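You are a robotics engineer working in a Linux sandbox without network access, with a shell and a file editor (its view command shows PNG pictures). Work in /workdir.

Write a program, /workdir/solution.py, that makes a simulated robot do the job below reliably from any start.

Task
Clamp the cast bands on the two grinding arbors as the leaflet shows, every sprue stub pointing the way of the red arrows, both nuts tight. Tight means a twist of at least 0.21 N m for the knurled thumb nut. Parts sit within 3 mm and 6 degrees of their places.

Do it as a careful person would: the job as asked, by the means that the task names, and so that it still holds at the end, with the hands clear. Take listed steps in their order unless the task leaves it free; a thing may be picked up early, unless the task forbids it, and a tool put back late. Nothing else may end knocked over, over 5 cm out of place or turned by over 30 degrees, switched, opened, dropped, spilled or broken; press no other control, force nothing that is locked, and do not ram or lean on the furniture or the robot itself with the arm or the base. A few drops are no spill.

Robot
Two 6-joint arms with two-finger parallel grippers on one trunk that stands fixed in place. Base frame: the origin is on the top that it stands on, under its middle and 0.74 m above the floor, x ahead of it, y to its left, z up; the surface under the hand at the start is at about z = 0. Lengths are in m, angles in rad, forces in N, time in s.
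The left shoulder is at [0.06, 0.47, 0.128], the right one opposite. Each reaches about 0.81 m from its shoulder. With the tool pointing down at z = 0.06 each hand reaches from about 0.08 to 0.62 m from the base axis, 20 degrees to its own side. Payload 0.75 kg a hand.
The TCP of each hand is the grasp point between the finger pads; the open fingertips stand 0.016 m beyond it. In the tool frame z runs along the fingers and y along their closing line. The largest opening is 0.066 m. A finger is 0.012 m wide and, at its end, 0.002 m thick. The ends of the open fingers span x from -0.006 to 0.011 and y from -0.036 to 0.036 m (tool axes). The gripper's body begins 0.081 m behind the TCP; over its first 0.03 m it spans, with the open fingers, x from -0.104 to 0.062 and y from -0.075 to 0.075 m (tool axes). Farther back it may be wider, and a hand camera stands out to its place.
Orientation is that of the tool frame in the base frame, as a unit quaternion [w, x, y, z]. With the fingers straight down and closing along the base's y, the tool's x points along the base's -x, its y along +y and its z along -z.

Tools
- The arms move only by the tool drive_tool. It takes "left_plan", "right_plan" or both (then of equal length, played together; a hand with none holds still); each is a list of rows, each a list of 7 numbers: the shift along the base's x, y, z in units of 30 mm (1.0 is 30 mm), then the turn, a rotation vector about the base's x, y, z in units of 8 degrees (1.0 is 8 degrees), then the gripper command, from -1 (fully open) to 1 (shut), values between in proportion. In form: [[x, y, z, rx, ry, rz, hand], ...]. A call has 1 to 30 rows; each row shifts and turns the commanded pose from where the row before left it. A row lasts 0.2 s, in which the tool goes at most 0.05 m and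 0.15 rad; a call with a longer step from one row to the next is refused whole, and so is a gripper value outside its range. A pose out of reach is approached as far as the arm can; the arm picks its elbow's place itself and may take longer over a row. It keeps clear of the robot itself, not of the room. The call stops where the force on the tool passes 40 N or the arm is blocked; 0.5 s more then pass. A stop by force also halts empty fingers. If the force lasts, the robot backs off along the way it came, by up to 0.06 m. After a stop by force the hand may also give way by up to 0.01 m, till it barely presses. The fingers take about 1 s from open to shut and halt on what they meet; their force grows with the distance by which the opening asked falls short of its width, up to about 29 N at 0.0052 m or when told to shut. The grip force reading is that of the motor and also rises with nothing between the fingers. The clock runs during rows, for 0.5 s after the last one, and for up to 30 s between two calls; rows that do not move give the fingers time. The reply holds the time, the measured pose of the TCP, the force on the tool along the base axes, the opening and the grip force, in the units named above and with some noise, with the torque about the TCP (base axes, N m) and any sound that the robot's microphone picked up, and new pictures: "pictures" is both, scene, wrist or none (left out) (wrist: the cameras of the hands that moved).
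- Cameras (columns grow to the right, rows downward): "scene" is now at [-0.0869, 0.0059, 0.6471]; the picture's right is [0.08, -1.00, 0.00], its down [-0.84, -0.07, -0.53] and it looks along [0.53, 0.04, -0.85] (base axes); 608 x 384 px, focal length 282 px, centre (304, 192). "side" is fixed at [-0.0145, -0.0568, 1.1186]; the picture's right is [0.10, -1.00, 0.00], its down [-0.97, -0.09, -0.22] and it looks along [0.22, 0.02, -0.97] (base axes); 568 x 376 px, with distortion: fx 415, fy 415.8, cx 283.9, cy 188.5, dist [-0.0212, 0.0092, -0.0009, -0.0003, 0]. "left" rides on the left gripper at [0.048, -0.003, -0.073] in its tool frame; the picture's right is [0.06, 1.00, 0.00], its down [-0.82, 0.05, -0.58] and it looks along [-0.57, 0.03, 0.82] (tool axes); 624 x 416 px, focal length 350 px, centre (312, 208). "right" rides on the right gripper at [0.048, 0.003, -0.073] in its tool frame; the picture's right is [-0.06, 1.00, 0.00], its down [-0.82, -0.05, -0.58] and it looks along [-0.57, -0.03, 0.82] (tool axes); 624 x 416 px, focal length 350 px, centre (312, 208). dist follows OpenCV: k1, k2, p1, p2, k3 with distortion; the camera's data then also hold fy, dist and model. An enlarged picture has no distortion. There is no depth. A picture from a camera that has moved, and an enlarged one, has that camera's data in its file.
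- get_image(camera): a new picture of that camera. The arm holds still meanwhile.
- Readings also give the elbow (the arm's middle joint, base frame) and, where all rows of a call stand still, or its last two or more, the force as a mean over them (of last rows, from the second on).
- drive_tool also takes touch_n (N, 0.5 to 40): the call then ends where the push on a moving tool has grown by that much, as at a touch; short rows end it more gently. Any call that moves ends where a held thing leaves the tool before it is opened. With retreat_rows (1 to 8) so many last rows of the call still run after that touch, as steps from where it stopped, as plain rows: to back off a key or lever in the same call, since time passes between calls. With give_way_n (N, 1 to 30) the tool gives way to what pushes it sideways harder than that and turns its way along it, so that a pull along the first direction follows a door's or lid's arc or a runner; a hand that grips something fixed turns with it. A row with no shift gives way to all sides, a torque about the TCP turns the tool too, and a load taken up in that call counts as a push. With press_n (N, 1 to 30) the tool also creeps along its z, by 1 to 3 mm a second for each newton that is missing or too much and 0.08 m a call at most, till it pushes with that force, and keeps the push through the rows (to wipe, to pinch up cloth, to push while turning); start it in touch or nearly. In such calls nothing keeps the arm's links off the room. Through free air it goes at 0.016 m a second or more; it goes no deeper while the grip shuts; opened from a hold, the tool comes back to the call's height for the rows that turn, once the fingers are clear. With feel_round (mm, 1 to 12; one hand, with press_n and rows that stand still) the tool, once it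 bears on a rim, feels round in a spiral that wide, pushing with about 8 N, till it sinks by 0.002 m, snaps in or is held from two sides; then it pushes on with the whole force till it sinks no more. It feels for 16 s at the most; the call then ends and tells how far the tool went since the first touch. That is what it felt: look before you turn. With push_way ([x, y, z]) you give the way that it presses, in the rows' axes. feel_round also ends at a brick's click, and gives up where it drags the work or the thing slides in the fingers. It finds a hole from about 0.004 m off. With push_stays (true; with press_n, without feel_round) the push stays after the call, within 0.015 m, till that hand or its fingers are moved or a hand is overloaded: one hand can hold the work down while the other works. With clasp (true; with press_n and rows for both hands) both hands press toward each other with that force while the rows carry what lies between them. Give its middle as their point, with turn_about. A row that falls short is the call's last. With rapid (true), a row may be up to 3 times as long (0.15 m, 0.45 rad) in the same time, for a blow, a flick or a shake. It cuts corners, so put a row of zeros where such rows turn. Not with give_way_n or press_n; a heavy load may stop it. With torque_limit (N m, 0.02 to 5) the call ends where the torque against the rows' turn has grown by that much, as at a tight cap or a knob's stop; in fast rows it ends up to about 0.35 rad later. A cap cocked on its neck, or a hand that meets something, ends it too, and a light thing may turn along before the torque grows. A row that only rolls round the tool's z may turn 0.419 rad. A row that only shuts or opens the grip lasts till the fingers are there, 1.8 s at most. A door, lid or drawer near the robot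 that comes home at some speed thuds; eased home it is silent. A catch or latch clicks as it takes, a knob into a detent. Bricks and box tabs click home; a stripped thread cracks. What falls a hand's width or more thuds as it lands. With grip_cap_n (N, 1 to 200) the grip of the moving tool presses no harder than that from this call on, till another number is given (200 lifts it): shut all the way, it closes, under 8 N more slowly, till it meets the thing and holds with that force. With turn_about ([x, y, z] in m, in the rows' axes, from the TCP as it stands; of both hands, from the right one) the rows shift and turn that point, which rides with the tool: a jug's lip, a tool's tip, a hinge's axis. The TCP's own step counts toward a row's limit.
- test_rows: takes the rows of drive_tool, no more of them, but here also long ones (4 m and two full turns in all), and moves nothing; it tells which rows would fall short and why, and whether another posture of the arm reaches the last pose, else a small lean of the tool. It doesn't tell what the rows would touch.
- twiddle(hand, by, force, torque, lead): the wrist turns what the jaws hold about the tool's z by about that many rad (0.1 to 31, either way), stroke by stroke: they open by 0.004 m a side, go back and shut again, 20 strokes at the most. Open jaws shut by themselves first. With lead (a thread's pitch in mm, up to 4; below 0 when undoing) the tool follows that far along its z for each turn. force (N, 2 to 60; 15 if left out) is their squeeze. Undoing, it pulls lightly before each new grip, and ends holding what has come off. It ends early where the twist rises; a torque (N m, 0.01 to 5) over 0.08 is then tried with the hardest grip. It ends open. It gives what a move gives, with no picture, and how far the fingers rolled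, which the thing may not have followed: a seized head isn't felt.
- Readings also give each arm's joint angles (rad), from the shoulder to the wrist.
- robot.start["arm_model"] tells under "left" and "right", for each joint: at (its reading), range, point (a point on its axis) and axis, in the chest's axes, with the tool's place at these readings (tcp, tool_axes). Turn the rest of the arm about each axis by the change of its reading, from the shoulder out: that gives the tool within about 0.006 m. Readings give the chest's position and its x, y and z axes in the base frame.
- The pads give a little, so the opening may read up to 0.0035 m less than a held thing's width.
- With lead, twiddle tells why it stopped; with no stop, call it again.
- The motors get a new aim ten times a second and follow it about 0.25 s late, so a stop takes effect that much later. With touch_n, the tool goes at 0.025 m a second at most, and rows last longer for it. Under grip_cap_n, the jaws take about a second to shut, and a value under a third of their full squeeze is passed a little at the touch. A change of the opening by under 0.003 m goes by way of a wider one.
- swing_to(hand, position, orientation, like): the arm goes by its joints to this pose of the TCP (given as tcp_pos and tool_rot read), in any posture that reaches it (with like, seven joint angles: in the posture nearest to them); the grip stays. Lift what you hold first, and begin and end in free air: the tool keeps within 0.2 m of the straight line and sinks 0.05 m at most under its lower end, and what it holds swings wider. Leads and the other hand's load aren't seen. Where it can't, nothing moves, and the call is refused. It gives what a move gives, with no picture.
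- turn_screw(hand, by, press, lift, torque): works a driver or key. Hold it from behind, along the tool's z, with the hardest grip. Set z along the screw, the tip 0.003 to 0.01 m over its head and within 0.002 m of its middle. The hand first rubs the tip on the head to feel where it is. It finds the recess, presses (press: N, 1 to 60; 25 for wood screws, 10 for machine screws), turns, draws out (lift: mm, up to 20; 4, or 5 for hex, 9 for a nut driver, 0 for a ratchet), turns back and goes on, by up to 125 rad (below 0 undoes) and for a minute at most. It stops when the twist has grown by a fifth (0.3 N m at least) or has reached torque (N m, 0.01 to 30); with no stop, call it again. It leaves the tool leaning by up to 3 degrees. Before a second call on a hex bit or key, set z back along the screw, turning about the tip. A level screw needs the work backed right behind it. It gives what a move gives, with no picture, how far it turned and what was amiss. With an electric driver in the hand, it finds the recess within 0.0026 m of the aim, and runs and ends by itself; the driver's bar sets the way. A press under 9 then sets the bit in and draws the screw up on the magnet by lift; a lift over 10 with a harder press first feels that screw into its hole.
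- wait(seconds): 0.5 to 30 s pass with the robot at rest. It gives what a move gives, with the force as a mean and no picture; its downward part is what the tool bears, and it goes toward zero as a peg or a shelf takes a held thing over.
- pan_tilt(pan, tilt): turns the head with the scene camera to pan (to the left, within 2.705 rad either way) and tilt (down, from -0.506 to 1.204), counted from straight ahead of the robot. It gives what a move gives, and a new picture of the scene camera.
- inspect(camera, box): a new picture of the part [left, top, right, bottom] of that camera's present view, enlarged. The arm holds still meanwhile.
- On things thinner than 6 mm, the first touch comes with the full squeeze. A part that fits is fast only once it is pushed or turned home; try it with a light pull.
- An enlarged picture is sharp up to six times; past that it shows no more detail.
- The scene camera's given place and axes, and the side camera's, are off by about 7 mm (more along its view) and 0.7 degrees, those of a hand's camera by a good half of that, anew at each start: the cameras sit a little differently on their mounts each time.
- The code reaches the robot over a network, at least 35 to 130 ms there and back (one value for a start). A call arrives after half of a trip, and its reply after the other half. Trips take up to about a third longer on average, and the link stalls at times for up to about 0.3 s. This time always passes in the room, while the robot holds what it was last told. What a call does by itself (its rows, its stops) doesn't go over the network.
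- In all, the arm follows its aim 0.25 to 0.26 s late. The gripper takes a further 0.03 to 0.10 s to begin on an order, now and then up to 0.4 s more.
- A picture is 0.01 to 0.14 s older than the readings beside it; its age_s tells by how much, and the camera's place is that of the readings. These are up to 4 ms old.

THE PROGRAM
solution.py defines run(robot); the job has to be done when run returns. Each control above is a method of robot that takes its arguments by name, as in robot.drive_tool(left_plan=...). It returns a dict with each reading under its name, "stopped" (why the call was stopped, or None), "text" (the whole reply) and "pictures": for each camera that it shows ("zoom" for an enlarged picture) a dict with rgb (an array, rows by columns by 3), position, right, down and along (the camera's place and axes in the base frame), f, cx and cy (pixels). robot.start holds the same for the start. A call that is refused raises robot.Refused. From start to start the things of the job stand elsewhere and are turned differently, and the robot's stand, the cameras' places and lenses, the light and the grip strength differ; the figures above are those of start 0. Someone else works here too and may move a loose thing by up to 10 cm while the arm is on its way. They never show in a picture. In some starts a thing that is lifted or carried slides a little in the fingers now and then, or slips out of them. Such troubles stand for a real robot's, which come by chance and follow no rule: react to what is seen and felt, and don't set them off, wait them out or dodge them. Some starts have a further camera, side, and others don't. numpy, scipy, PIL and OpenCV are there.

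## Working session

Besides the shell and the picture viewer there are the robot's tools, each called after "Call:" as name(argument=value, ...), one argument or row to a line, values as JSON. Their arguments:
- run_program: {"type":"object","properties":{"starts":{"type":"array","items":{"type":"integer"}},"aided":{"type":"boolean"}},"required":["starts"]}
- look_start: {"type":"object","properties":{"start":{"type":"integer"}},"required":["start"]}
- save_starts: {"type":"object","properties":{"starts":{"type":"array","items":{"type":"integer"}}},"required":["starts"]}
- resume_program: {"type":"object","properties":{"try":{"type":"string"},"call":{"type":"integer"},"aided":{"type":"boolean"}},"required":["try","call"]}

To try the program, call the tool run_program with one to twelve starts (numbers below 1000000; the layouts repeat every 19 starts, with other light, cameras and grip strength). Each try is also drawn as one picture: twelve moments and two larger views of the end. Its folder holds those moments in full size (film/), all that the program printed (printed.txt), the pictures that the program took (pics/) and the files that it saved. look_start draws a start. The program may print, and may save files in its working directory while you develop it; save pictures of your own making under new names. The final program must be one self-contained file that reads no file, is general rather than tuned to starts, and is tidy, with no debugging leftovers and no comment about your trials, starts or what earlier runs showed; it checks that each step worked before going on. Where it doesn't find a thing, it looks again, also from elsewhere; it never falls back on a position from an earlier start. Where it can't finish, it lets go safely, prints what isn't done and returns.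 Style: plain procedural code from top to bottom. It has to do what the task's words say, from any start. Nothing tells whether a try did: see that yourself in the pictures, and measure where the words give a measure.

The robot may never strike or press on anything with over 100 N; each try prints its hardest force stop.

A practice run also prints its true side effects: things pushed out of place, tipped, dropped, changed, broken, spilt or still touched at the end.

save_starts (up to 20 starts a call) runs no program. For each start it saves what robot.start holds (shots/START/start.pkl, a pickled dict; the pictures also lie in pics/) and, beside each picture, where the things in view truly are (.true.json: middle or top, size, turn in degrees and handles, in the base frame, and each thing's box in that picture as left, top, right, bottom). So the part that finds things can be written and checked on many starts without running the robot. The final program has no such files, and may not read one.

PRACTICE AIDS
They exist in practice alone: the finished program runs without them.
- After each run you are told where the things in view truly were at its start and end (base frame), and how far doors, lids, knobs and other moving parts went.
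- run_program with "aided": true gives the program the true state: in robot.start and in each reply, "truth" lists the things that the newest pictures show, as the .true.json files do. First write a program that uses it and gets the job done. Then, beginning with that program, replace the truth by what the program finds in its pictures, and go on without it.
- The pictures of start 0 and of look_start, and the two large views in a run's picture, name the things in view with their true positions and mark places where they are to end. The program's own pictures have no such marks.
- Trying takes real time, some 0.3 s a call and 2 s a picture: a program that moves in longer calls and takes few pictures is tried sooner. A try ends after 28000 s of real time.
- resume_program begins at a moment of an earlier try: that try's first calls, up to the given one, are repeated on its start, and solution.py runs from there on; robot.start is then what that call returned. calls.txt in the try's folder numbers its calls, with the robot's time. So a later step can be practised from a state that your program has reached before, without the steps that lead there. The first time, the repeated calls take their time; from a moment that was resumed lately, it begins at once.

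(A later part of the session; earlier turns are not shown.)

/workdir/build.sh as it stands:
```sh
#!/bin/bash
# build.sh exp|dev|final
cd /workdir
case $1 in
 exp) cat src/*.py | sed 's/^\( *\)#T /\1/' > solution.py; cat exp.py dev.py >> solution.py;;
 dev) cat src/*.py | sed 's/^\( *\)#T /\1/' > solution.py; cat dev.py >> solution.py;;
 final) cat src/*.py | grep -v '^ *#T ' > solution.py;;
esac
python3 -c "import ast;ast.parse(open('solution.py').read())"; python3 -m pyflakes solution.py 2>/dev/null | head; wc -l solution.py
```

```bash
cd /workdir && cat src/b_vision.py; cat ed.py mkexp.py tv.py sv.py lib.py p1.py
```

```text
# ---------------------------------------------------------------- pictures

def view_of(picture, gains=1):
    axes = squared_up([picture["right"], picture["down"], picture["along"]])
    return dict(pose=frame(picture["position"], axes), f=picture["f"], rgb=(picture["rgb"] * gains).astype(np.float32),
                centre=np.array([picture["cx"], picture["cy"]]) - 0.5)


def project(view, points):
    local = (np.asarray(points) - view["pose"][:3, 3]) @ view["pose"][:3, :3]
    return local[..., :2] / np.maximum(local[..., 2:], 1e-3) * view["f"] + view["centre"]


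def at_height(view, point, z):
    """Where the line of sight through the point is at height z."""
    eye = view["pose"][:3, 3]
    return eye + (point - eye) * (z - eye[2]) / (point[..., 2:] - eye[2])


def sample(image, pixels):
    pixels = np.asarray(pixels, np.float32)
    return cv2.remap(image, pixels[..., 0], pixels[..., 1], cv2.INTER_LINEAR, borderMode=cv2.BORDER_REPLICATE)


def in_sight(view, pixels):
    height, width = view["rgb"].shape[:2]
    inside = (pixels > 2).all(-1) & (pixels < [width - 3, height - 3]).all(-1)
    if "hidden" in view:
        inside &= sample(view["hidden"], pixels.reshape(len(pixels), -1, 2)).reshape(inside.shape) == 0
    return inside


def grid(centre, half, step, z):
    """Points of a level grid, with x along the rows and y along the columns."""
    xs, ys = (middle + step * np.arange(-round(h / step), round(h / step) + 1) for middle, h in zip(centre, half))
    return np.stack(np.broadcast_arrays(xs[:, None], ys[None, :], z), -1)


def hand_view(arm, picture):
    """A hand camera's picture with the camera's corrected pose, the tool's pose and the fingers masked."""
    view = view_of(picture, arm["gains"])
    view["joints"] = joints_for(arm, view["pose"] @ np.linalg.inv(arm["mount"]), arm["joints"], np.zeros(16))
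    view["tool"] = true_tool(arm, view["joints"], arm["errors"])
    view["pose"] = true_camera(arm, view["joints"], arm["errors"])
    hidden = np.zeros(view["rgb"].shape[:2], np.uint8)
    for corners in finger_corners(arm["gap"]):
        out = np.array([0, np.sign(corners[0, 1]) * 0.1, 0])
        shoulder = corners[1] + 0.6 * (corners[0] - corners[1])
        root = corners[2] + 1.4 * (corners[3] - corners[2])
        polygon = carried(view["tool"], [shoulder + out, shoulder, corners[1], corners[2], root, root + out])
        cv2.fillPoly(hidden, [np.round(project(view, polygon)).astype(np.int32)], 255)
    view["hidden"] = cv2.dilate(hidden, np.ones((2 * round(view["f"] / 150) + 1,) * 2, np.uint8))
    return view


# ---------------------------------------------------------------- outlines, as rows of point and tangent

def line(start, end, count, margin=1.2 * MM):
    start, end = np.array(start, float), np.array(end, float)
    length = np.linalg.norm(end - start)
    along = (end - start) / length
    return np.hstack([start + np.linspace(margin, length - margin, count)[:, None] * along, np.tile(along, (count, 1))])


def arc(centre, radius, middle=0.0, half=np.pi, count=24):
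    angles = middle + half * ((np.arange(count) + 0.5) * 2 / count - 1)
    out = np.c_[np.cos(angles), np.sin(angles), np.zeros(count)]
    return np.hstack([centre + radius * out, np.cross([0, 0, 1], out)])


def finger_corners(gap):
    return [(FINGER + [0, gap / 2, 0]) * [1, side, 1] for side in (-1, 1)]


def finger_outline(gap):
    return np.vstack([line(*ends) for c in finger_corners(gap) for ends in (
        (0.75 * c[0] + 0.25 * c[1], c[1], 16), (c[1], c[2], 8), (c[2], 0.9 * c[3] + 0.1 * c[2], 20))])


def arrow(y):
    half = np.array([[-16, 3.09], [-30.1, 3.09], [-30.1, 9.3], [-42.4, 0]]) * MM
    return np.vstack([half, half[2::-1] * [1, -1]]) + [0, y]


def label():
    return np.array([[-22.05, -22.13], [-40.3, -22.13], [-40.3, 22.13], [-22.05, 22.13]]) * MM


def bar_corners():
    return np.array([[-1, -1], [1, -1], [1, 1], [-1, 1]]) * [BAR_HALF, SHAPES["bar"][0]]


def plate_outline(eye):
    """The printed arrows and label, the far rims of the plate and the flanks of the bare arbors."""
    edges = []
    for corners in (arrow(ARBOR_Y), arrow(-ARBOR_Y), label()):
        for a, b in zip(corners, np.roll(corners, -1, 0)):
            edges.append(line([*a, PLATE_TOP], [*b, PLATE_TOP], min(18, round(apart(a, b) / (1.8 * MM)))))
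    for a, b in zip(RIM, np.roll(RIM, -1, 0)):
        if (eye[:2] - a) @ [b[1] - a[1], a[0] - b[0]] < 0:
            edges.append(line([*a, PLATE_TOP - 1.1 * MM], [*b, PLATE_TOP - 1.1 * MM], 24, 4 * MM))
    for axis, radius in zip(ARBORS[:, :2], (8.04 * MM, 9.8 * MM)):
        for side in (-1, 1):
            angle = heading(eye[:2] - axis) + side * np.arccos(min(0.9, radius / apart(eye, axis)))
            flank = axis + radius * np.array([np.cos(angle), np.sin(angle)])
            edges.append(line([*flank, SEAT + 3 * MM], [*flank, SHANK_TOP - 3 * MM], 10))
    return np.vstack(edges)


def part_outline(kind, eye):
    """The edges of a part that are seen from the eye, in its own frame (origin in the middle of its underside)."""
    outer, bore, height, bulge, rise = SHAPES[kind]
    top = np.array([0, 0, height])
    if kind == "bar":
        corners = bar_corners()
        sides = [line([*a, height], [*b, height], round(apart(a, b) / (3 * MM)), 4 * MM)
                 for a, b in zip(corners, np.roll(corners, -1, 0))]
        return np.vstack(sides + [arc(top + [x, 0, 0], bore) for x in (-ARBOR_Y, ARBOR_Y)])
    if kind == "nut":
        return np.vstack([arc(top, outer, count=64), arc(top, bore)])
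    rim = arc(top / 2, outer, count=72)
    out = rim[:, :3] * [1, 1, 0] / outer
    slope = -((eye - rim[:, :3]) * out).sum(1) / (eye[2] - height / 2)
    size = np.hypot(bulge, rise * slope)
    rim[:, :3] += out * (bulge ** 2 / size - bulge)[:, None]
    rim[:, 2] += np.sign(slope) * (height / 2 - rise) + rise ** 2 * slope / size
    return np.vstack([rim, arc(top - [0, 0, 0.5 * MM], bore, heading(eye), 1.1, 20)])


# ---------------------------------------------------------------- fitting an outline to a picture

def strongest_edges(image, pixels, normals, reach):
    """How far along each normal the strongest edge lies, and whether there is one."""
    steps = np.arange(-reach - 1, reach + 1.01, 0.5)
    profiles = sample(image, pixels[:, None] + normals[:, None] * steps[:, None])
    slope = np.linalg.norm(ndimage.gaussian_filter1d(profiles, 1.5, axis=1, order=1, mode="nearest"), axis=2) * 2
    best = slope[:, 2:-2].argmax(1) + 2
    before, peak, after = (slope[np.arange(len(best)), best + k] for k in (-1, 0, 1))
    shift = steps[best] + 0.5 * np.clip(0.5 * (before - after) / np.minimum(before - 2 * peak + after, -1e-6), -1, 1)
    return shift, (peak >= np.maximum(before, after)) & (peak > 2.5)


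def track(view, outline, pose, spread, reaches, step=np.zeros(6)):
    """Moves a pose with the covariance `spread` till its outline lies on the picture's edges.

    Returns the step, its covariance and the share of the visible outline that found its edge.
    """
    stiffness = np.linalg.inv(spread)
    scale = view["f"] / np.linalg.norm(view["pose"][:3, 3] - pose[:3, 3])
    for reach in np.maximum(np.array(reaches) * MM * scale, 1.5):
        now = nudged(pose, step)
        points = carried(now, outline[:, :3])
        pixels = project(view, points)
        along = project(view, points + 1e-4 * outline[:, 3:] @ now[:3, :3].T) - pixels
        normals = along[:, ::-1] * [-1, 1] / (np.linalg.norm(along, axis=1)[:, None] + 1e-12)
        shift, found = strongest_edges(view["rgb"], pixels, normals, reach)
        seen = in_sight(view, pixels)
        pull = np.stack([((project(view, points + 1e-5 * e) - pixels) * normals).sum(1) / 1e-5 for e in np.eye(3)], 1)
        jacobian = np.hstack([pull, np.cross(points - now[:3, 3], pull)])
        noise, change = max(0.4, reach / 4), np.zeros(6)
        for slack in (3, 2, 1, 1):
            weights = (seen & found) / (4 * noise ** 2 + (2 * (shift - jacobian @ change) / slack) ** 2)
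            firmness = jacobian.T @ (jacobian * weights[:, None]) + stiffness
            change = np.linalg.solve(firmness, jacobian.T @ (weights * shift) - stiffness @ step)
        step = step + change
    fitting = seen & found & (np.abs(shift - jacobian @ change) < max(0.8, 0.2 * MM * scale))
    return step, np.linalg.inv(firmness), fitting.sum() / max(seen.sum(), 0.3 * len(seen))


def variances(shift, lift, tilt, yaw):
    return np.diag(np.array([shift, shift, lift, tilt, tilt, yaw]) ** 2)


def stencils(polygons, step, halo, holes=()):
    """Weights that take the mean within the polygons, and in a halo round them."""
    size = round((np.linalg.norm(np.vstack(polygons), axis=1).max() + halo) / step) + 1
    within = np.zeros((2 * size + 1,) * 2, np.float32)
    for index, corners in enumerate([*polygons, *holes]):
        cv2.fillPoly(within, [np.round(corners[:, ::-1] / step + size).astype(np.int32)], int(index < len(polygons)))
    round_it = cv2.dilate(within, cv2.getStructuringElement(cv2.MORPH_ELLIPSE, (2 * round(halo / step) + 1,) * 2)) - within
    return within / within.sum(), round_it / round_it.sum()


def filtered(image, weights):
    return cv2.filter2D(image.astype(np.float32), -1, weights, borderType=cv2.BORDER_CONSTANT)


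def stand_out(image, seen, polygons, yaw, step, halo):
    """At each cell of a level picture, how much higher it is within the turned polygons than round them."""
    turned = [corners @ rotation([0, 0, yaw])[:2, :2].T for corners in polygons]
    within, round_it = (filtered(image * seen, weights) / np.maximum(filtered(seen, weights), 0.6)
                        for weights in stencils(turned, step, halo))
    return within - round_it


def best_of(points, yaws, scores):
    turn, *cell = np.unravel_index(np.argmax(scores), np.shape(scores))
    return level([*points[tuple(cell)][:2], 0], yaws[turn]), np.max(scores)


def plate_match(view, around, half, step, yaws):
    """The plate's level pose at which its red arrows and white label match the picture best."""
    points = grid(around, half, step, PLATE_TOP)
    pixels = project(view, points)
    seen = in_sight(view, pixels)
    r, g, b = np.moveaxis(sample(view["rgb"], pixels), -1, 0)
    red = np.clip((r - 1.3 * np.maximum(g, b)) / (r + 10), 0, 0.3) * (b > 0.7 * g)
    white = np.clip((np.minimum(r, np.minimum(g, b)) - 70) / 150, 0, 0.3)
    scores = np.array([[stand_out(red, seen, [arrow(ARBOR_Y), arrow(-ARBOR_Y)], yaw, step, 8 * MM),
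                        stand_out(white, seen, [label()], yaw, step, 8 * MM)] for yaw in yaws])
    return best_of(points, yaws, scores.min(1) + 0.2 * scores.sum(1))[0]


def white_balance(view, plate):
    """Gains that make the plate's label a standard grey."""
    points = carried(plate, grid(label().mean(0), (7 * MM, 20 * MM), MM, PLATE_TOP))
    white = np.percentile(sample(view["rgb"], project(view, points)), 70, axis=(0, 1))
    return 180 / white


def learn(arm, view, outline, apparent, wobble, reaches, guess=None):
    """Updates the arm's errors from a known thing in a picture.

    apparent(errors) is the pose at which the thing would appear in the view if the arm had these errors.
    """
    errors, spread = arm["errors"], arm["spread"]
    expected = apparent(errors)
    jacobian = np.array([difference(apparent(errors + 1e-5 * e), expected) / 1e-5 for e in np.eye(16)]).T
    prior = jacobian @ spread @ jacobian.T + wobble
    guess = expected if guess is None else guess
    rough = nudged(guess, track(view, outline, guess, prior, reaches)[0])
    loose = variances(0.01, 0.01, 0.1, 0.1)
    step, doubt, support = track(view, outline, rough, loose, reaches[-2:])
    if support < 0.55:
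        return False
    gain = spread @ jacobian.T @ np.linalg.inv(prior + doubt)
    arm["errors"] = errors + gain @ difference(nudged(rough, step), expected)
    arm["spread"] = spread - gain @ jacobian @ spread
    return True


def learn_from_plate(arm, view, plate, searching):
    yaws = heading(plate[:, 0]) + np.arange(-6, 7, 2) * DEGREE
    guess = plate_match(view, plate[:3, 3], (0.11, 0.13), MM, yaws) if searching else plate
    outline = plate_outline(carried(np.linalg.inv(guess), view["pose"][:3, 3]))
    return learn(arm, view, outline, lambda errors: view["pose"] @ np.linalg.inv(true_camera(arm, view["joints"], errors)) @ plate,
                 variances(0.4 * MM, 0.4 * MM, 0.003, 0.003), (4, 3, 2, 1.5, 1, 1), guess)


def learn_from_fingers(arm, pictures):
    """The fingers stay sharp in the mean of several pictures, while the background blurs."""
    view = dict(view_of(pictures[0]), pose=nudged(arm["mount"], arm["errors"][10:]),
                rgb=np.mean([picture["rgb"] for picture in pictures], 0).astype(np.float32))
    return learn(arm, view, finger_outline(arm["gap"]), lambda errors: view["pose"] @ np.linalg.inv(nudged(arm["mount"], errors[10:])),
                 variances(0.2 * MM, 0.3 * MM, 0.003, 0.003), (7, 6, 4, 3, 2, 1, 0.5, 0.5))


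def sub(f,pairs):
    s=open('/workdir/src/'+f).read()
    for a,b in pairs:
        assert s.count(a)>=1,(f,a)
        s=s.replace(a,b)
    open('/workdir/src/'+f,'w').write(s)
def swap(f,name,new):
    import re
    s=open('/workdir/src/'+f).read()
    m=re.search(r'(?ms)^(@lru_cache\(None\)\n)?def %s\(.*?(?=^\n\n(def |@|# --|[A-Z_]+ =)|\n*\Z)'%name,s);assert m,(f,name)
    s=s[:m.start()]+(new.strip('\n')+'\n' if new else '')+s[m.end()+(0 if new else 2):]
    open('/workdir/src/'+f,'w').write(s)
# mkexp.py RUN index : builds solution.py from src + exp.py with the saved state embedded
import sys,pickle,base64,zlib,re,glob
from lib import raw,unpack
import numpy as np
S=[k for t,k in raw(sys.argv[1]) if t=='state'];print([k['n'] for k in S])
st=unpack(S[int(sys.argv[2])])
for a in st['shop']['arms']+[st['arm']]: a['lens']=dict(a['lens'],rgb=np.zeros(a['lens']['rgb'].shape[:2],bool))
print('state at call',st['n'])
src=''.join(open(f).read() for f in sorted(glob.glob('src/*.py')));src=re.sub(r'(?m)^( *)#T ',r'\1',src)
src+='\nimport pickle,base64,zlib\nSTATE=pickle.loads(zlib.decompress(base64.b64decode(%r)))\n'%base64.b64encode(zlib.compress(pickle.dumps(st)))
open('solution.py','w').write(src+open('exp.py').read()+open('dev.py').read())
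import sys,re
# tv.py RUN [from to] [all]: compact trace
L=open(f'runs/{sys.argv[1]}/trace.txt').read().split('\n')
a,b=(int(sys.argv[2]),int(sys.argv[3])) if len(sys.argv)>3 else (0,99999)
full=len(sys.argv)>4
n=0
for l in L:
    m=re.match(r'  #(\d+)',l)
    if m: n=int(m.group(1))
    if not a<=n<=b: continue
    l=l.replace('np.float64','').replace('drive ','')
    l=re.sub(r'\s+',' ',l).replace('[ ','[').replace(' ]',']').strip()
    l=re.sub(r'(\d+\.\d\d)\d+',r'\1',l) if not l.startswith(('#','=')) else l
    if m and not full:
        k=re.search(r'left \[(.*)\]',l); big=k and max(abs(float(x)) for x in k.group(1).split())>5
        txt=re.search(r'gap [\d.]+ [\d.]+ (.*?)(\||$)',l)
        if not big and not (txt and txt.group(1).strip()): continue
    if l.startswith('travel') and not full and float(l.split()[2])>0.005: continue
    print(l[:260] if not l.startswith('stock') else l[:330])
from lib import *
import sys
L=raw(sys.argv[1]);tags=sys.argv[2].split(',');cols=int(sys.argv[3]);sc=float(sys.argv[4]);ims=[]
for i,(t,k) in enumerate(L):
    if (t in tags or tags==['all'] or str(i) in tags) and 'view' in k:
        v=unpack(k['view']);im=draw(v,np.zeros((0,3)),sc,gain=1.5)
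        if k.get('T') is not None:
            T=k['T'];im=draw(v,carried(T,part_outline(k['kind'],carried(np.linalg.inv(T),v['pose'][:3,3]))[:,:3]),sc,im=im)
            if 'band' in k['kind']: draw(v,carried(T,[[SHAPES[k['kind']][0]+d*MM,0,.0033] for d in np.arange(5,8,.1)]),sc,(255,0,255),im)
        w=im.shape[1];im=im[:,w//6:-w//6].copy() if len(sys.argv)<6 else im
        cv2.putText(im,f"{i} {t} {k.get('kind','')}",(3,12),0,0.45,(255,255,255),1);ims.append(im)
tile(ims,cols,'v/a.png')
import pickle,glob
for _f in sorted(glob.glob('/workdir/src/[a-y]_*.py')): exec(compile(open(_f).read(),_f,'exec'))
np.set_printoptions(precision=4, suppress=True, linewidth=200)
from tile import tile
def unpack(x):
    if isinstance(x,dict): return {k:unpack(v) for k,v in x.items()}
    if isinstance(x,list): return [unpack(v) for v in x]
    if isinstance(x,tuple) and len(x)==2 and isinstance(x[0],str) and x[0]=='IMG':
        im=cv2.imdecode(np.frombuffer(x[1],np.uint8),-1);return im.astype(np.float32) if im.ndim==3 else im
    return x
def raw(run): return pickle.load(open(f'/workdir/runs/{run}/log.pkl','rb'))
def load(run,tags=None): return [(t,unpack(k) if tags is None or t in tags else k) for t,k in raw(run)]
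def pic(r): return list(r['pictures'].values())[0]
def draw(v,P,scale=1,col=(0,255,255),im=None,gain=1.3):
    if im is None: im=cv2.resize(np.clip(v['rgb'][...,::-1]*gain,0,255).astype(np.uint8),None,fx=scale,fy=scale,interpolation=cv2.INTER_CUBIC)
    for u in (project(v,P)+0.5)*scale-0.5:
        if 0<=u[0]<im.shape[1]-1 and 0<=u[1]<im.shape[0]-1: im[int(round(u[1])),int(round(u[0]))]=col
    return im
def crop(im,u,h):
    im=cv2.copyMakeBorder(im,h,h,h,h,0);x,y=np.clip(np.round(u).astype(int),0,[im.shape[1]-2*h,im.shape[0]-2*h]);return im[y:y+2*h,x:x+2*h].copy()
def kind_of(n):
    for k in SHAPES:
        if all(w in n for w in k.split()): return k
def truth(s):
    import json
    T={}
    for f in glob.glob(f'/workdir/shots/{s}/pics/*.true.json'):
        for t in json.load(open(f))['things']:
            if 'centre' in t: T[(t['name'],tuple(t['centre']))]=t
    return list(T.values())
from lib import *
import sys
def check(view,kind,goal):
    outer,bore,height,_,_=SHAPES[kind]
    image=likeness(view,kind,1.0)
    pose,support=max((fit_part(view,image,kind,nudged(goal,np.array([x,y,0,0,0,0])*MM),variances(0.8*MM,1.0*MM,0.01,0.01),kind not in("bar","nut")) for x,y in product((0,-1.2,1.2),repeat=2)),key=lambda f:f[1])
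    face=arc([0,0,height],(outer+bore)/2,heading(carried(np.linalg.inv(pose),view['pose'][:3,3])),1.0)[:,:3]
    return np.r_[difference(pose,goal)[:3]*1000,support,sample(image,project(view,carried(pose,face))[None]).mean()]
R={}
nxt={'rose band':['black spacer','small collar'],'yellow band':['blue spacer','large collar'],'black spacer':['rose band'],'blue spacer':['yellow band']}
for run in sys.argv[1:]:
    for t,k in load(run):
        if t=='placed':
            g=k['goal'].copy();kind=k['kind']
            if kind=='nut': g[2,3]=0.0795;R.setdefault('NEG nut+4',[]).append(check(k['view'],kind,nudged(g,np.r_[0,0,-.004,0,0,0])))
            R.setdefault(kind,[]).append(check(k['view'],kind,g))
            for n in nxt.get(kind,[]): R.setdefault('NEG '+n,[]).append(check(k['view'],n,nudged(g,np.r_[0,0,SHAPES[kind][2],0,0,0])))
for n,v in sorted(R.items()): print('%-18s'%n,len(v),np.round(np.min(v,0),2),np.round(np.max(v,0),2))
```

```bash
cd /workdir && ./build.sh dev && cp -r src src_v2 && nproc && free -g | head -2
```

```text
1673 solution.py
2
               total        used        free      shared  buff/cache   available
Mem:               3           0           3           0           0           3
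```

Call:
run_program(
  starts=[1,4,8,16,14,15,17,19],
)

```text
start 1: the program ran to its end; ended at 851 s after 567 calls; force stops 0; side effects: none; picture: runs/019_start1/film.png
truly, at the start (base frame, m): cast rose gold band middle [0.128, 0.192, 0.024], turned -17.0 degrees; blue spacer middle [0.156, 0.146, 0.024], turned -170.0 degrees; cast rose gold band middle [0.185, 0.102, 0.024], turned 137.0 degrees; small clamp collar middle [0.176, 0.225, 0.028], turned 8.0 degrees; cast yellow gold band middle [0.208, 0.181, 0.024], turned 61.0 degrees; black spacer middle [0.237, 0.133, 0.024], turned -146.0 degrees; cast yellow gold band middle [0.312, -0.19, 0.024], turned 58.0 degrees; black spacer middle [0.29, -0.242, 0.024], turned 5.0 degrees; cast yellow gold band middle [0.268, -0.294, 0.024], turned -148.0 degrees; blue spacer middle [0.367, -0.214, 0.024], turned -71.0 degrees; cast rose gold band middle [0.345, -0.267, 0.024], turned -124.0 degrees; large clamp collar middle [0.325, -0.316, 0.028], turned 83.0 degrees; orange bridge bar middle [0.385, -0.035, 0.018], turned -99.0 degrees; knurled thumb nut middle [0.357, 0.168, 0.008], turned 74.0 degrees; knurled thumb nut middle [0.058, -0.237, 0.008], turned -17.0 degrees; right ring board middle [0.318, -0.254, 0.012], turned -112.0 degrees
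truly, at the end (base frame, m): cast rose gold band middle [0.266, 0.007, 0.041], turned 179.0 degrees; blue spacer middle [0.268, -0.077, 0.048], turned 151.0 degrees; cast rose gold band middle [0.266, 0.007, 0.054], turned 179.0 degrees; small clamp collar middle [0.268, 0.007, 0.064], turned 0.0 degrees; cast yellow gold band middle [0.266, -0.077, 0.041], turned -180.0 degrees; black spacer middle [0.268, 0.007, 0.048], turned -146.0 degrees; cast yellow gold band middle [0.266, -0.077, 0.054], turned -180.0 degrees; black spacer middle [0.268, 0.007, 0.035], turned 10.0 degrees; cast yellow gold band middle [0.266, -0.077, 0.029], turned -179.0 degrees; blue spacer middle [0.268, -0.077, 0.035], turned -72.0 degrees; cast rose gold band middle [0.266, 0.007, 0.029], turned -180.0 degrees; large clamp collar middle [0.268, -0.077, 0.064], turned -113.0 degrees; orange bridge bar middle [0.268, -0.036, 0.075], turned -90.0 degrees; knurled thumb nut middle [0.268, 0.007, 0.087], turned -91.0 degrees; knurled thumb nut middle [0.268, -0.077, 0.087], turned -61.0 degrees; right ring board middle [0.317, -0.255, 0.012], turned -112.0 degrees
nut tightened to 0.33 N m
nut tightened to 0.38 N m

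start 4: the program ran to its end; ended at 977 s after 685 calls; force stops 0; side effects: none; picture: runs/019_start4/film.png
truly, at the start (base frame, m): cast rose gold band middle [0.26, 0.198, 0.024], turned -54.0 degrees; blue spacer middle [0.255, 0.145, 0.024], turned 153.0 degrees; cast rose gold band middle [0.251, 0.092, 0.024], turned 100.0 degrees; small clamp collar middle [0.319, 0.196, 0.028], turned -29.0 degrees; cast yellow gold band middle [0.317, 0.142, 0.024], turned 24.0 degrees; black spacer middle [0.311, 0.086, 0.024], turned 177.0 degrees; cast yellow gold band middle [0.119, -0.116, 0.024], turned 64.0 degrees; black spacer middle [0.103, -0.171, 0.024], turned 11.0 degrees; cast yellow gold band middle [0.086, -0.225, 0.024], turned -142.0 degrees; blue spacer middle [0.176, -0.134, 0.024], turned -65.0 degrees; cast rose gold band middle [0.16, -0.189, 0.024], turned -118.0 degrees; large clamp collar middle [0.146, -0.24, 0.028], turned 89.0 degrees; orange bridge bar middle [0.42, -0.043, 0.018], turned -84.0 degrees; knurled thumb nut middle [0.278, -0.16, 0.008], turned -41.0 degrees; knurled thumb nut middle [0.425, -0.229, 0.008], turned 17.0 degrees; wooden rest middle [0.42, -0.043, 0.007], turned -84.0 degrees
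truly, at the end (base frame, m): cast rose gold band middle [0.266, 0.007, 0.029], turned -179.0 degrees; blue spacer middle [0.268, -0.077, 0.035], turned -145.0 degrees; cast rose gold band middle [0.266, 0.007, 0.041], turned -180.0 degrees; small clamp collar middle [0.268, 0.007, 0.064], turned -29.0 degrees; cast yellow gold band middle [0.266, -0.077, 0.029], turned 180.0 degrees; black spacer middle [0.268, 0.007, 0.035], turned 179.0 degrees; cast yellow gold band middle [0.266, -0.077, 0.053], turned 180.0 degrees; black spacer middle [0.268, 0.007, 0.047], turned 1.0 degrees; cast yellow gold band middle [0.266, -0.077, 0.041], turned 180.0 degrees; blue spacer middle [0.268, -0.077, 0.047], turned -64.0 degrees; cast rose gold band middle [0.266, 0.007, 0.053], turned -178.0 degrees; large clamp collar middle [0.268, -0.077, 0.064], turned 89.0 degrees; orange bridge bar middle [0.267, -0.035, 0.074], turned -90.0 degrees; knurled thumb nut middle [0.268, 0.007, 0.086], turned 63.0 degrees; knurled thumb nut middle [0.268, -0.077, 0.086], turned -68.0 degrees; left ring board middle [0.284, 0.144, 0.012], turned -94.0 degrees
nut tightened to 0.37 N m
nut tightened to 0.31 N m

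start 8: the program ran to its end; ended at 899 s after 608 calls; force stops 2, the hardest at 53 N; side effects: none; picture: runs/019_start8/film.png
truly, at the start (base frame, m): cast rose gold band middle [0.298, 0.232, 0.024], turned -51.0 degrees; blue spacer middle [0.295, 0.179, 0.024], turned 156.0 degrees; cast rose gold band middle [0.294, 0.126, 0.024], turned 103.0 degrees; small clamp collar middle [0.356, 0.233, 0.028], turned -26.0 degrees; cast yellow gold band middle [0.357, 0.179, 0.024], turned 27.0 degrees; black spacer middle [0.355, 0.123, 0.024], turned -180.0 degrees; cast yellow gold band middle [0.244, -0.134, 0.024], turned 44.0 degrees; black spacer middle [0.211, -0.18, 0.024], turned -9.0 degrees; cast yellow gold band middle [0.177, -0.226, 0.024], turned -162.0 degrees; blue spacer middle [0.292, -0.171, 0.024], turned -85.0 degrees; cast rose gold band middle [0.258, -0.217, 0.024], turned -138.0 degrees; large clamp collar middle [0.227, -0.26, 0.028], turned 69.0 degrees; orange bridge bar middle [0.304, 0.005, 0.018], turned -94.0 degrees; knurled thumb nut middle [0.171, 0.304, 0.008], turned 155.0 degrees; knurled thumb nut middle [0.028, -0.102, 0.008], turned 11.0 degrees; wooden rest middle [0.304, 0.005, 0.007], turned -94.0 degrees
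truly, at the end (base frame, m): cast rose gold band middle [0.216, 0.057, 0.042], turned 179.0 degrees; blue spacer middle [0.197, -0.045, 0.015], turned -167.0 degrees; cast rose gold band middle [0.216, 0.057, 0.029], turned 179.0 degrees; small clamp collar middle [0.356, 0.233, 0.028], turned -26.0 degrees; cast yellow gold band middle [0.216, -0.027, 0.029], turned 176.0 degrees; black spacer middle [0.218, 0.057, 0.048], turned 166.0 degrees; cast yellow gold band middle [0.244, -0.135, 0.024], turned 44.0 degrees; black spacer middle [0.218, 0.057, 0.035], turned -28.0 degrees; cast yellow gold band middle [0.216, -0.027, 0.042], turned 180.0 degrees; blue spacer middle [0.218, -0.027, 0.036], turned -83.0 degrees; cast rose gold band middle [0.258, -0.217, 0.024], turned -138.0 degrees; large clamp collar middle [0.227, -0.26, 0.028], turned 69.0 degrees; orange bridge bar middle [0.304, 0.005, 0.018], turned -94.0 degrees; knurled thumb nut middle [0.171, 0.304, 0.008], turned 155.0 degrees; knurled thumb nut middle [0.028, -0.102, 0.008], turned 11.0 degrees; left ring board middle [0.325, 0.178, 0.012], turned -91.0 degrees
Stopped: no blue spacer was found. Not done: blue spacer, rose band, yellow band, small collar, large collar, bar, nut, nut.

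start 16: the program ran to its end; ended at 508 s after 331 calls; force stops 0; side effects: none; picture: runs/019_start16/film.png
truly, at the start (base frame, m): cast rose gold band middle [0.043, 0.214, 0.024], turned -37.0 degrees; blue spacer middle [0.054, 0.162, 0.024], turned 170.0 degrees; cast rose gold band middle [0.066, 0.11, 0.024], turned 117.0 degrees; small clamp collar middle [0.1, 0.229, 0.028], turned -12.0 degrees; cast yellow gold band middle [0.114, 0.177, 0.024], turned 41.0 degrees; black spacer middle [0.126, 0.122, 0.024], turned -166.0 degrees; cast yellow gold band middle [0.121, -0.216, 0.024], turned 90.0 degrees; black spacer middle [0.13, -0.272, 0.024], turned 37.0 degrees; cast yellow gold band middle [0.138, -0.328, 0.024], turned -116.0 degrees; blue spacer middle [0.18, -0.208, 0.024], turned -39.0 degrees; cast rose gold band middle [0.189, -0.264, 0.024], turned -92.0 degrees; large clamp collar middle [0.198, -0.316, 0.028], turned 115.0 degrees; orange bridge bar middle [0.286, 0.053, 0.018], turned -92.0 degrees; knurled thumb nut middle [0.244, 0.284, 0.008], turned -12.0 degrees; knurled thumb nut middle [0.244, -0.1, 0.008], turned -82.0 degrees; wooden rest middle [0.286, 0.053, 0.007], turned -92.0 degrees
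truly, at the end (base frame, m): cast rose gold band middle [0.166, 0.007, 0.042], turned 180.0 degrees; blue spacer middle [0.168, -0.077, 0.048], turned -149.0 degrees; cast rose gold band middle [0.166, 0.007, 0.054], turned -180.0 degrees; small clamp collar middle [0.1, 0.23, 0.028], turned -12.0 degrees; cast yellow gold band middle [0.166, -0.077, 0.029], turned -180.0 degrees; black spacer middle [0.168, 0.007, 0.048], turned -166.0 degrees; cast yellow gold band middle [0.166, -0.077, 0.042], turned 180.0 degrees; black spacer middle [0.168, 0.007, 0.035], turned 84.0 degrees; cast yellow gold band middle [0.138, -0.328, 0.024], turned -116.0 degrees; blue spacer middle [0.168, -0.077, 0.035], turned -39.0 degrees; cast rose gold band middle [0.166, 0.007, 0.029], turned -180.0 degrees; large clamp collar middle [0.198, -0.316, 0.028], turned 115.0 degrees; orange bridge bar middle [0.286, 0.053, 0.018], turned -92.0 degrees; knurled thumb nut middle [0.244, 0.284, 0.008], turned -12.0 degrees; knurled thumb nut middle [0.244, -0.1, 0.008], turned -82.0 degrees; right ring board middle [0.159, -0.267, 0.012], turned -80.0 degrees
Stopped: no yellow band was found. Not done: yellow band, small collar, large collar, bar, nut, nut.

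start 14: the program ran to its end; ended at 804 s after 548 calls; force stops 0; side effects: none; picture: runs/019_start14/film.png
truly, at the start (base frame, m): cast rose gold band middle [0.193, 0.2, 0.024], turned -23.0 degrees; blue spacer middle [0.216, 0.151, 0.024], turned -176.0 degrees; cast rose gold band middle [0.239, 0.104, 0.024], turned 131.0 degrees; small clamp collar middle [0.244, 0.227, 0.028], turned 2.0 degrees; cast yellow gold band middle [0.27, 0.18, 0.024], turned 55.0 degrees; black spacer middle [0.294, 0.129, 0.024], turned -152.0 degrees; cast yellow gold band middle [0.169, -0.208, 0.024], turned 88.0 degrees; black spacer middle [0.176, -0.264, 0.024], turned 35.0 degrees; cast yellow gold band middle [0.182, -0.321, 0.024], turned -118.0 degrees; blue spacer middle [0.228, -0.202, 0.024], turned -41.0 degrees; cast rose gold band middle [0.235, -0.258, 0.024], turned -94.0 degrees; large clamp collar middle [0.243, -0.311, 0.028], turned 113.0 degrees; orange bridge bar middle [0.249, -0.063, 0.018], turned -67.0 degrees; knurled thumb nut middle [0.062, 0.128, 0.008], turned 172.0 degrees; knurled thumb nut middle [0.316, -0.257, 0.008], turned 127.0 degrees; left ring board middle [0.242, 0.165, 0.012], turned -63.0 degrees
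truly, at the end (base frame, m): cast rose gold band middle [0.166, 0.007, 0.054], turned -180.0 degrees; blue spacer middle [0.168, -0.077, 0.035], turned -167.0 degrees; cast rose gold band middle [0.166, 0.007, 0.029], turned -180.0 degrees; small clamp collar middle [0.168, 0.007, 0.064], turned 1.0 degrees; cast yellow gold band middle [0.166, -0.077, 0.029], turned -179.0 degrees; black spacer middle [0.168, 0.007, 0.048], turned -160.0 degrees; cast yellow gold band middle [0.166, -0.077, 0.054], turned 179.0 degrees; black spacer middle [0.168, 0.007, 0.035], turned 73.0 degrees; cast yellow gold band middle [0.166, -0.077, 0.041], turned 180.0 degrees; blue spacer middle [0.168, -0.077, 0.048], turned -37.0 degrees; cast rose gold band middle [0.166, 0.007, 0.042], turned 180.0 degrees; large clamp collar middle [0.168, -0.077, 0.064], turned 105.0 degrees; orange bridge bar middle [0.168, -0.035, 0.075], turned -90.0 degrees; knurled thumb nut middle [0.168, 0.007, 0.087], turned 16.0 degrees; knurled thumb nut middle [0.168, -0.077, 0.087], turned -172.0 degrees; right ring board middle [0.205, -0.261, 0.012], turned -82.0 degrees
nut tightened to 0.32 N m
nut tightened to 0.34 N m

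start 15: the program ran to its end; ended at 821 s after 574 calls; force stops 0; side effects: none; picture: runs/019_start15/film.png
truly, at the start (base frame, m): cast rose gold band middle [0.105, 0.231, 0.024], turned -18.0 degrees; blue spacer middle [0.132, 0.185, 0.024], turned -171.0 degrees; cast rose gold band middle [0.16, 0.14, 0.024], turned 136.0 degrees; small clamp collar middle [0.155, 0.264, 0.028], turned 7.0 degrees; cast yellow gold band middle [0.184, 0.218, 0.024], turned 60.0 degrees; black spacer middle [0.212, 0.17, 0.024], turned -147.0 degrees; cast yellow gold band middle [0.093, -0.141, 0.024], turned 81.0 degrees; black spacer middle [0.093, -0.198, 0.024], turned 28.0 degrees; cast yellow gold band middle [0.093, -0.255, 0.024], turned -125.0 degrees; blue spacer middle [0.153, -0.142, 0.024], turned -48.0 degrees; cast rose gold band middle [0.153, -0.199, 0.024], turned -101.0 degrees; large clamp collar middle [0.154, -0.252, 0.028], turned 106.0 degrees; orange bridge bar middle [0.307, 0.041, 0.018], turned -88.0 degrees; knurled thumb nut middle [0.319, -0.073, 0.008], turned -159.0 degrees; knurled thumb nut middle [0.273, -0.191, 0.008], turned -46.0 degrees; leaflet middle [0.458, -0.086, 0.133], turned -88.0 degrees
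truly, at the end (base frame, m): cast rose gold band middle [0.166, 0.057, 0.053], turned 179.0 degrees; blue spacer middle [0.168, -0.027, 0.035], turned -172.0 degrees; cast rose gold band middle [0.166, 0.057, 0.029], turned -180.0 degrees; small clamp collar middle [0.168, 0.057, 0.063], turned 6.0 degrees; cast yellow gold band middle [0.166, -0.027, 0.029], turned 179.0 degrees; black spacer middle [0.168, 0.057, 0.035], turned -147.0 degrees; cast yellow gold band middle [0.166, -0.027, 0.041], turned -180.0 degrees; black spacer middle [0.168, 0.057, 0.047], turned 22.0 degrees; cast yellow gold band middle [0.166, -0.027, 0.054], turned -180.0 degrees; blue spacer middle [0.168, -0.027, 0.048], turned -34.0 degrees; cast rose gold band middle [0.166, 0.057, 0.041], turned -180.0 degrees; large clamp collar middle [0.168, -0.027, 0.064], turned 107.0 degrees; orange bridge bar middle [0.167, 0.015, 0.074], turned -90.0 degrees; knurled thumb nut middle [0.168, 0.057, 0.086], turned -20.0 degrees; knurled thumb nut middle [0.168, -0.027, 0.086], turned -112.0 degrees; left ring board middle [0.157, 0.202, 0.012], turned -58.0 degrees
nut tightened to 0.31 N m
nut tightened to 0.31 N m

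start 17: the program ran to its end; ended at 982 s after 624 calls; force stops 0; side effects: none; picture: runs/019_start17/film.png
truly, at the start (base frame, m): cast rose gold band middle [0.163, 0.212, 0.024], turned -56.0 degrees; blue spacer middle [0.156, 0.159, 0.024], turned 151.0 degrees; cast rose gold band middle [0.15, 0.107, 0.024], turned 98.0 degrees; small clamp collar middle [0.222, 0.207, 0.028], turned -31.0 degrees; cast yellow gold band middle [0.218, 0.153, 0.024], turned 22.0 degrees; black spacer middle [0.21, 0.098, 0.024], turned 175.0 degrees; cast yellow gold band middle [0.284, -0.171, 0.024], turned 80.0 degrees; black spacer middle [0.284, -0.228, 0.024], turned 27.0 degrees; cast yellow gold band middle [0.283, -0.285, 0.024], turned -126.0 degrees; blue spacer middle [0.344, -0.173, 0.024], turned -49.0 degrees; cast rose gold band middle [0.344, -0.23, 0.024], turned -102.0 degrees; large clamp collar middle [0.345, -0.283, 0.028], turned 105.0 degrees; orange bridge bar middle [0.351, -0.059, 0.018], turned -89.0 degrees; knurled thumb nut middle [0.409, 0.135, 0.008], turned -101.0 degrees; knurled thumb nut middle [0.201, -0.345, 0.008], turned 174.0 degrees; wooden rest middle [0.351, -0.059, 0.007], turned -89.0 degrees
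truly, at the end (base frame, m): cast rose gold band middle [0.266, 0.007, 0.029], turned 179.0 degrees; blue spacer middle [0.268, -0.077, 0.048], turned -142.0 degrees; cast rose gold band middle [0.266, 0.007, 0.041], turned -180.0 degrees; small clamp collar middle [0.268, 0.007, 0.064], turned -36.0 degrees; cast yellow gold band middle [0.266, -0.077, 0.029], turned 180.0 degrees; black spacer middle [0.268, 0.007, 0.035], turned 176.0 degrees; cast yellow gold band middle [0.266, -0.077, 0.054], turned 180.0 degrees; black spacer middle [0.268, 0.007, 0.048], turned 29.0 degrees; cast yellow gold band middle [0.266, -0.077, 0.041], turned -180.0 degrees; blue spacer middle [0.268, -0.077, 0.035], turned -58.0 degrees; cast rose gold band middle [0.266, 0.007, 0.054], turned 179.0 degrees; large clamp collar middle [0.268, -0.077, 0.064], turned 109.0 degrees; orange bridge bar middle [0.269, -0.036, 0.075], turned -90.0 degrees; knurled thumb nut middle [0.268, -0.077, 0.087], turned -56.0 degrees; knurled thumb nut middle [0.268, 0.007, 0.087], turned 15.0 degrees; right ring board middle [0.313, -0.229, 0.012], turned -90.0 degrees
nut tightened to 0.38 N m
nut tightened to 0.39 N m

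start 19: the program ran to its end; ended at 433 s after 296 calls; force stops 0; side effects: none; picture: runs/019_start19/film.png
truly, at the start (base frame, m): cast rose gold band middle [0.169, 0.377, 0.024], turned -57.0 degrees; blue spacer middle [0.161, 0.324, 0.024], turned 150.0 degrees; cast rose gold band middle [0.154, 0.271, 0.024], turned 97.0 degrees; small clamp collar middle [0.227, 0.371, 0.028], turned -32.0 degrees; cast yellow gold band middle [0.222, 0.317, 0.024], turned 21.0 degrees; black spacer middle [0.213, 0.262, 0.024], turned 174.0 degrees; cast yellow gold band middle [0.267, -0.106, 0.024], turned 64.0 degrees; black spacer middle [0.25, -0.16, 0.024], turned 11.0 degrees; cast yellow gold band middle [0.233, -0.214, 0.024], turned -142.0 degrees; blue spacer middle [0.323, -0.124, 0.024], turned -65.0 degrees; cast rose gold band middle [0.307, -0.179, 0.024], turned -118.0 degrees; large clamp collar middle [0.292, -0.23, 0.028], turned 89.0 degrees; orange bridge bar middle [0.327, 0.179, 0.018], turned -91.0 degrees; knurled thumb nut middle [0.326, 0.052, 0.008], turned -29.0 degrees; knurled thumb nut middle [0.133, -0.158, 0.008], turned -95.0 degrees; left ring board middle [0.19, 0.32, 0.012], turned -97.0 degrees
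truly, at the end (base frame, m): cast rose gold band middle [0.169, 0.377, 0.024], turned -57.0 degrees; blue spacer middle [0.218, 0.023, 0.048], turned 148.0 degrees; cast rose gold band middle [0.216, 0.107, 0.042], turned -179.0 degrees; small clamp collar middle [0.227, 0.371, 0.028], turned -32.0 degrees; cast yellow gold band middle [0.216, 0.023, 0.029], turned 178.0 degrees; black spacer middle [0.218, 0.107, 0.035], turned 175.0 degrees; cast yellow gold band middle [0.216, 0.023, 0.042], turned 180.0 degrees; black spacer middle [0.218, 0.107, 0.048], turned 2.0 degrees; cast yellow gold band middle [0.232, -0.215, 0.024], turned -142.0 degrees; blue spacer middle [0.218, 0.023, 0.035], turned -67.0 degrees; cast rose gold band middle [0.216, 0.107, 0.029], turned -180.0 degrees; large clamp collar middle [0.292, -0.23, 0.028], turned 89.0 degrees; orange bridge bar middle [0.327, 0.179, 0.018], turned -91.0 degrees; knurled thumb nut middle [0.326, 0.052, 0.008], turned -29.0 degrees; knurled thumb nut middle [0.133, -0.158, 0.008], turned -95.0 degrees; left ring board middle [0.19, 0.32, 0.012], turned -97.0 degrees
Stopped: no rose band was found. Not done: rose band, yellow band, small collar, large collar, bar, nut, nut.
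```

```bash
cd /workdir; for s in 8 16 19; do echo "#### $s"; python3 tv.py 019_start$s | awk '/^=====/{n++} {a[NR]=$0; m[NR]=n} END{for(i=1;i<=NR;i++) if(m[i]>=n-1) print a[i]}' | head -60; done
```

```text
#### 8
===== blue spacer right [0.193 -0.04 0.021] attempt 1
upright blue spacer [197.32 -40.60 12.59] score 0.73 sup 0.67
fallen [197.32 -40.62 15.67] tilt 4.15 -173.73 foot 11.82 score 0.59 sup 0.83
free [120. 16. 0.] 0.05
stock bar(302,10)0.77 large(228,-257)0.68 nut(169,309)0.72 nut(27,-99)0.63 rose (261,-212)0.66 small(358,240)0.77 yello(243,-132)0.36
stock bar(302,10)0.77 large(228,-257)0.67 nut(169,309)0.71 nut(27,-99)0.62 rose (261,-212)0.65 small(358,240)0.76 yello(243,-132)0.36
stock bar(302,10)0.77 blue (195,-40)0.52 large(228,-257)0.67 nut(169,309)0.71 nut(27,-99)0.62 rose (264,-211)0.69 small(356,248)0.88 yello(155,295)0.49
===== blue spacer right [0.1958 -0.0401 0.021] attempt 2
upright blue spacer [197.73 -40.81 12.76] score 0.72 sup 0.61
fallen [197.68 -40.85 15.99] tilt 3.75 -151.67 foot 12.22 score 0.51 sup 0.84
free [120. 16. 0.] 0.05
stock bar(302,10)0.77 large(228,-257)0.68 nut(169,309)0.72 nut(27,-99)0.63 rose (261,-212)0.66 small(358,240)0.76 yello(243,-132)0.36
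stock bar(302,10)0.77 large(228,-257)0.67 nut(169,309)0.72 nut(27,-99)0.63 rose (261,-212)0.67 small(358,240)0.76 yello(243,-132)0.36
stock bar(302,10)0.77 large(228,-257)0.67 nut(169,309)0.72 nut(27,-99)0.63 rose (261,-212)0.67 small(356,248)0.89 yello(155,295)0.50
Traceback (most recent call last):
File "solution.py", line 1627, in run
assemble(robot, shop)
~~~~~~~~^^^^^^^^^^^^^
File "solution.py", line 1618, in assemble
fit_one(robot, shop, kind, shop["plate"] @ level(arbor + [0, 0, z], np.pi / 2 if kind == "bar" else np.pi))
~~~~~~~^^^^^^^^^^^^^^^^^^^^^^^^^^^^^^^^^^^^^^^^^^^^^^^^^^^^^^^^^^^^^^^^^^^^^^^^^^^^^^^^^^^^^^^^^^^^^^^^^^^^
File "solution.py", line 1580, in fit_one
pose = next_part(robot, shop, kind)
File "solution.py", line 1574, in next_part
raise RuntimeError(f"no {kind} was found")
RuntimeError: no blue spacer was found

cpu 91.84

#### 16
===== blue spacer right [0.064 -0.0799 0.] attempt 1
upright blue spacer [66.22 -81.47 0.39] score 0.94 sup 0.61
fallen [66.14 -81.46 3.77] tilt 3.37 178.88 foot 0.07 score 0.60 sup 0.85
plan [-39.54 0.] 0.01 0.01 0.02
upright blue spacer [65.61 -81.31 0.48] score 0.95 sup 0.89
held [2.55 -0.07 16.57] change [0.3 -0.1 0. -0.4 -0.9 -0.] [(0.96), (0.94)]
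placed [0. -0.5 0.1 0.2 -0.5 0.] sup 0.96 tint 0.75 stub 1
===== rose band left [0.063 0.105 0.021] attempt 0
upright rose band [64.80 105.86 23.5] score 0.76 sup 0.90
stub 117.00 0.54
plan [-62.99 -0.69] 0.01 0.02 0.02
upright rose band [64.45 106.32 23.09] score 0.80 sup 0.93
stub 117.50 0.71
held [2.99 0.26 16.77] change [-0.6 0.3 -0.1 -0.1 0.1 1.] [(0.94), (0.96)]
placed [-0.3 -0.1 1.4 0.1 0.1 -0.] sup 0.93 tint 0.90 stub 0.62
stock bar(282,48)0.77 large(189,-321)0.73 nut(238,-105)0.78 nut(242,282)0.75 small(96,228)0.78
travel 1 0.00
stock bar(282,48)0.77 large(189,-321)0.73 nut(238,-105)0.80 nut(242,282)0.75 small(96,228)0.78
Traceback (most recent call last):
File "solution.py", line 1627, in run
assemble(robot, shop)
~~~~~~~~^^^^^^^^^^^^^
File "solution.py", line 1618, in assemble
fit_one(robot, shop, kind, shop["plate"] @ level(arbor + [0, 0, z], np.pi / 2 if kind == "bar" else np.pi))
~~~~~~~^^^^^^^^^^^^^^^^^^^^^^^^^^^^^^^^^^^^^^^^^^^^^^^^^^^^^^^^^^^^^^^^^^^^^^^^^^^^^^^^^^^^^^^^^^^^^^^^^^^^
File "solution.py", line 1580, in fit_one
pose = next_part(robot, shop, kind)
File "solution.py", line 1574, in next_part
raise RuntimeError(f"no {kind} was found")
RuntimeError: no yellow band was found

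cpu 35.77

#### 19
===== black spacer left [0.1195 0.0648 0.] attempt 1
upright black spacer [117.89 64.98 1.99] score 0.43 sup 0.83
plan [59.68 50.] 0.01 0.02 0.03
upright black spacer [117.34 64.28 -0.66] score 0.61 sup 0.92
held [2.14 -0.22 16.84] change [-0.3 -0.2 -0.4 -0.2 1. 0.] [(0.96), (0.96)]
placed [0. 0.1 -0.2 -0.1 0.5 -0.] sup 0.95 tint 0.80 stub 1
===== blue spacer left [0.16 0.323 0.021] attempt 0
upright blue spacer [162.18 322.89 23.5] score 0.97 sup 0.98
plan [-0.00 0.] 0.01 0.03 0.02
upright blue spacer [161.26 322.01 23.5] score 0.95 sup 0.95
held [4.01 -0.26 17.15] change [0.5 -0.3 0.4 -0.3 -0.8 -0.] [(1.0), (0.99)]
placed [-1.8 0.4 0.4 -0.1 0.2 0.] sup 0.88 tint 0.83 stub 1
stock bar(323,176)0.70 large(286,-232)0.68 nut(128,-159)0.76 nut(323,50)0.73 small(227,372)0.71 yello(228,-215)0.36
stock bar(323,176)0.70 large(286,-232)0.68 nut(129,-158)0.79 nut(323,50)0.73 small(227,372)0.71 yello(227,-216)0.49
Traceback (most recent call last):
File "solution.py", line 1627, in run
assemble(robot, shop)
~~~~~~~~^^^^^^^^^^^^^
File "solution.py", line 1618, in assemble
fit_one(robot, shop, kind, shop["plate"] @ level(arbor + [0, 0, z], np.pi / 2 if kind == "bar" else np.pi))
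~~~~~~~^^^^^^^^^^^^^^^^^^^^^^^^^^^^^^^^^^^^^^^^^^^^^^^^^^^^^^^^^^^^^^^^^^^^^^^^^^^^^^^^^^^^^^^^^^^^^^^^^^^^
File "solution.py", line 1580, in fit_one
pose = next_part(robot, shop, kind)
File "solution.py", line 1574, in next_part
raise RuntimeError(f"no {kind} was found")
RuntimeError: no rose band was found

cpu 34.41
```

```bash
cd /workdir && for s in 16 19; do echo "#### $s"; python3 tv.py 019_start$s | grep -E '^(stock|=====)' | cut -c1-330; done; echo; python3 tv.py 019_start8 | awk '/^=====/{n++} {a[NR]=$0; m[NR]=n} END{for(i=1;i<=NR;i++) if(m[i]==n-2) print a[i]}' | head -40; grep -n "stop\|force" runs/019_start8/trace.txt | cut -c1-300 | head
```

```text
#### 16
stock bar(282,48)0.78 black(121,-276)0.47 black(120,119)0.41 blue (172,-212)0.56 blue (49,159)0.53 large(189,-321)0.72 nut(238,-105)0.78 nut(242,282)0.75 rose (182,-267)0.65 rose (37,213)0.63 rose (63,105)0.53 small(96,227)0.78 yello(107,172)0.42 yello(112,-221)0.34
===== rose band right [0.182 -0.267 0.021] attempt 0
===== yellow band left [0.107 0.172 0.021] attempt 0
===== yellow band right [0.0647 -0.0782 0.] attempt 1
===== black spacer right [0.121 -0.276 0.021] attempt 0
===== blue spacer right [0.172 -0.212 0.021] attempt 0
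===== rose band left [0.037 0.213 0.021] attempt 0
===== yellow band right [0.112 -0.221 0.021] attempt 0
===== black spacer left [0.12 0.119 0.021] attempt 0
===== blue spacer left [0.049 0.159 0.021] attempt 0
===== blue spacer right [0.064 -0.0799 0.] attempt 1
===== rose band left [0.063 0.105 0.021] attempt 0
stock bar(282,48)0.77 large(189,-321)0.73 nut(238,-105)0.78 nut(242,282)0.75 small(96,228)0.78
stock bar(282,48)0.77 large(189,-321)0.73 nut(238,-105)0.80 nut(242,282)0.75 small(96,228)0.78
#### 19
stock bar(323,176)0.71 black(212,260)0.49 black(244,-162)0.48 blue (318,-127)0.71 blue (160,323)0.68 large(287,-232)0.68 nut(128,-159)0.77 nut(323,50)0.73 rose (303,-180)0.70 rose (154,269)0.65 small(227,371)0.68 yello(218,315)0.43 yello(261,-110)0.39 yello(228,-214)0.38
===== rose band right [0.303 -0.18 0.021] attempt 0
===== rose band left [0.1216 0.0636 0.] attempt 1
===== yellow band left [0.219 0.315 0.021] attempt 0
===== black spacer left [0.212 0.26 0.021] attempt 0
===== blue spacer right [0.318 -0.127 0.021] attempt 0
===== rose band left [0.154 0.269 0.021] attempt 0
===== yellow band right [0.261 -0.11 0.021] attempt 0
===== black spacer right [0.244 -0.162 0.021] attempt 0
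===== black spacer left [0.1195 0.0648 0.] attempt 1
===== blue spacer left [0.16 0.323 0.021] attempt 0
stock bar(323,176)0.70 large(286,-232)0.68 nut(128,-159)0.76 nut(323,50)0.73 small(227,372)0.71 yello(228,-215)0.36
stock bar(323,176)0.70 large(286,-232)0.68 nut(129,-158)0.79 nut(323,50)0.73 small(227,372)0.71 yello(227,-216)0.49

===== blue spacer right [0.193 -0.04 0.021] attempt 0
upright blue spacer [197.47 -40.65 12.60] score 0.71 sup 0.61
fallen [197.41 -40.63 15.89] tilt 4.46 -175.71 foot 11.98 score 0.59 sup 0.81
free [112. 56. 0.] 0.05
stock bar(302,10)0.77 blue (192,-40)0.48 large(228,-257)0.68 nut(169,309)0.71 nut(27,-99)0.63 rose (261,-212)0.65 small(358,240)0.76 yello(243,-132)0.36
458:  #385 543.0 drive l F [-1.1, 0.9, 1.2] T 0.02 gap 0.0204 25.7 stopped in row 4 (left hand): the force on the tool passed its limit at 53 N (the readings are from after the stop); the commanded pose is now the measured one | to [220.3  61.3  75.  -16.6   0. ] left [ -0.2   3.9 -22.    0.1   1.5]
459:  #386 545.5 drive l F [1.1, -1.6, 2.6] T 0.03 gap 0.0204 25.9 stopped in row 10 (left hand): the force on the tool passed its limit at 43 N (the readings are from after the stop); the commanded pose is now the measured one | to [220.3  61.3  56.8 -16.6   0. ] left [ -0.6   4.  -40.1  -0.1   2.1
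```

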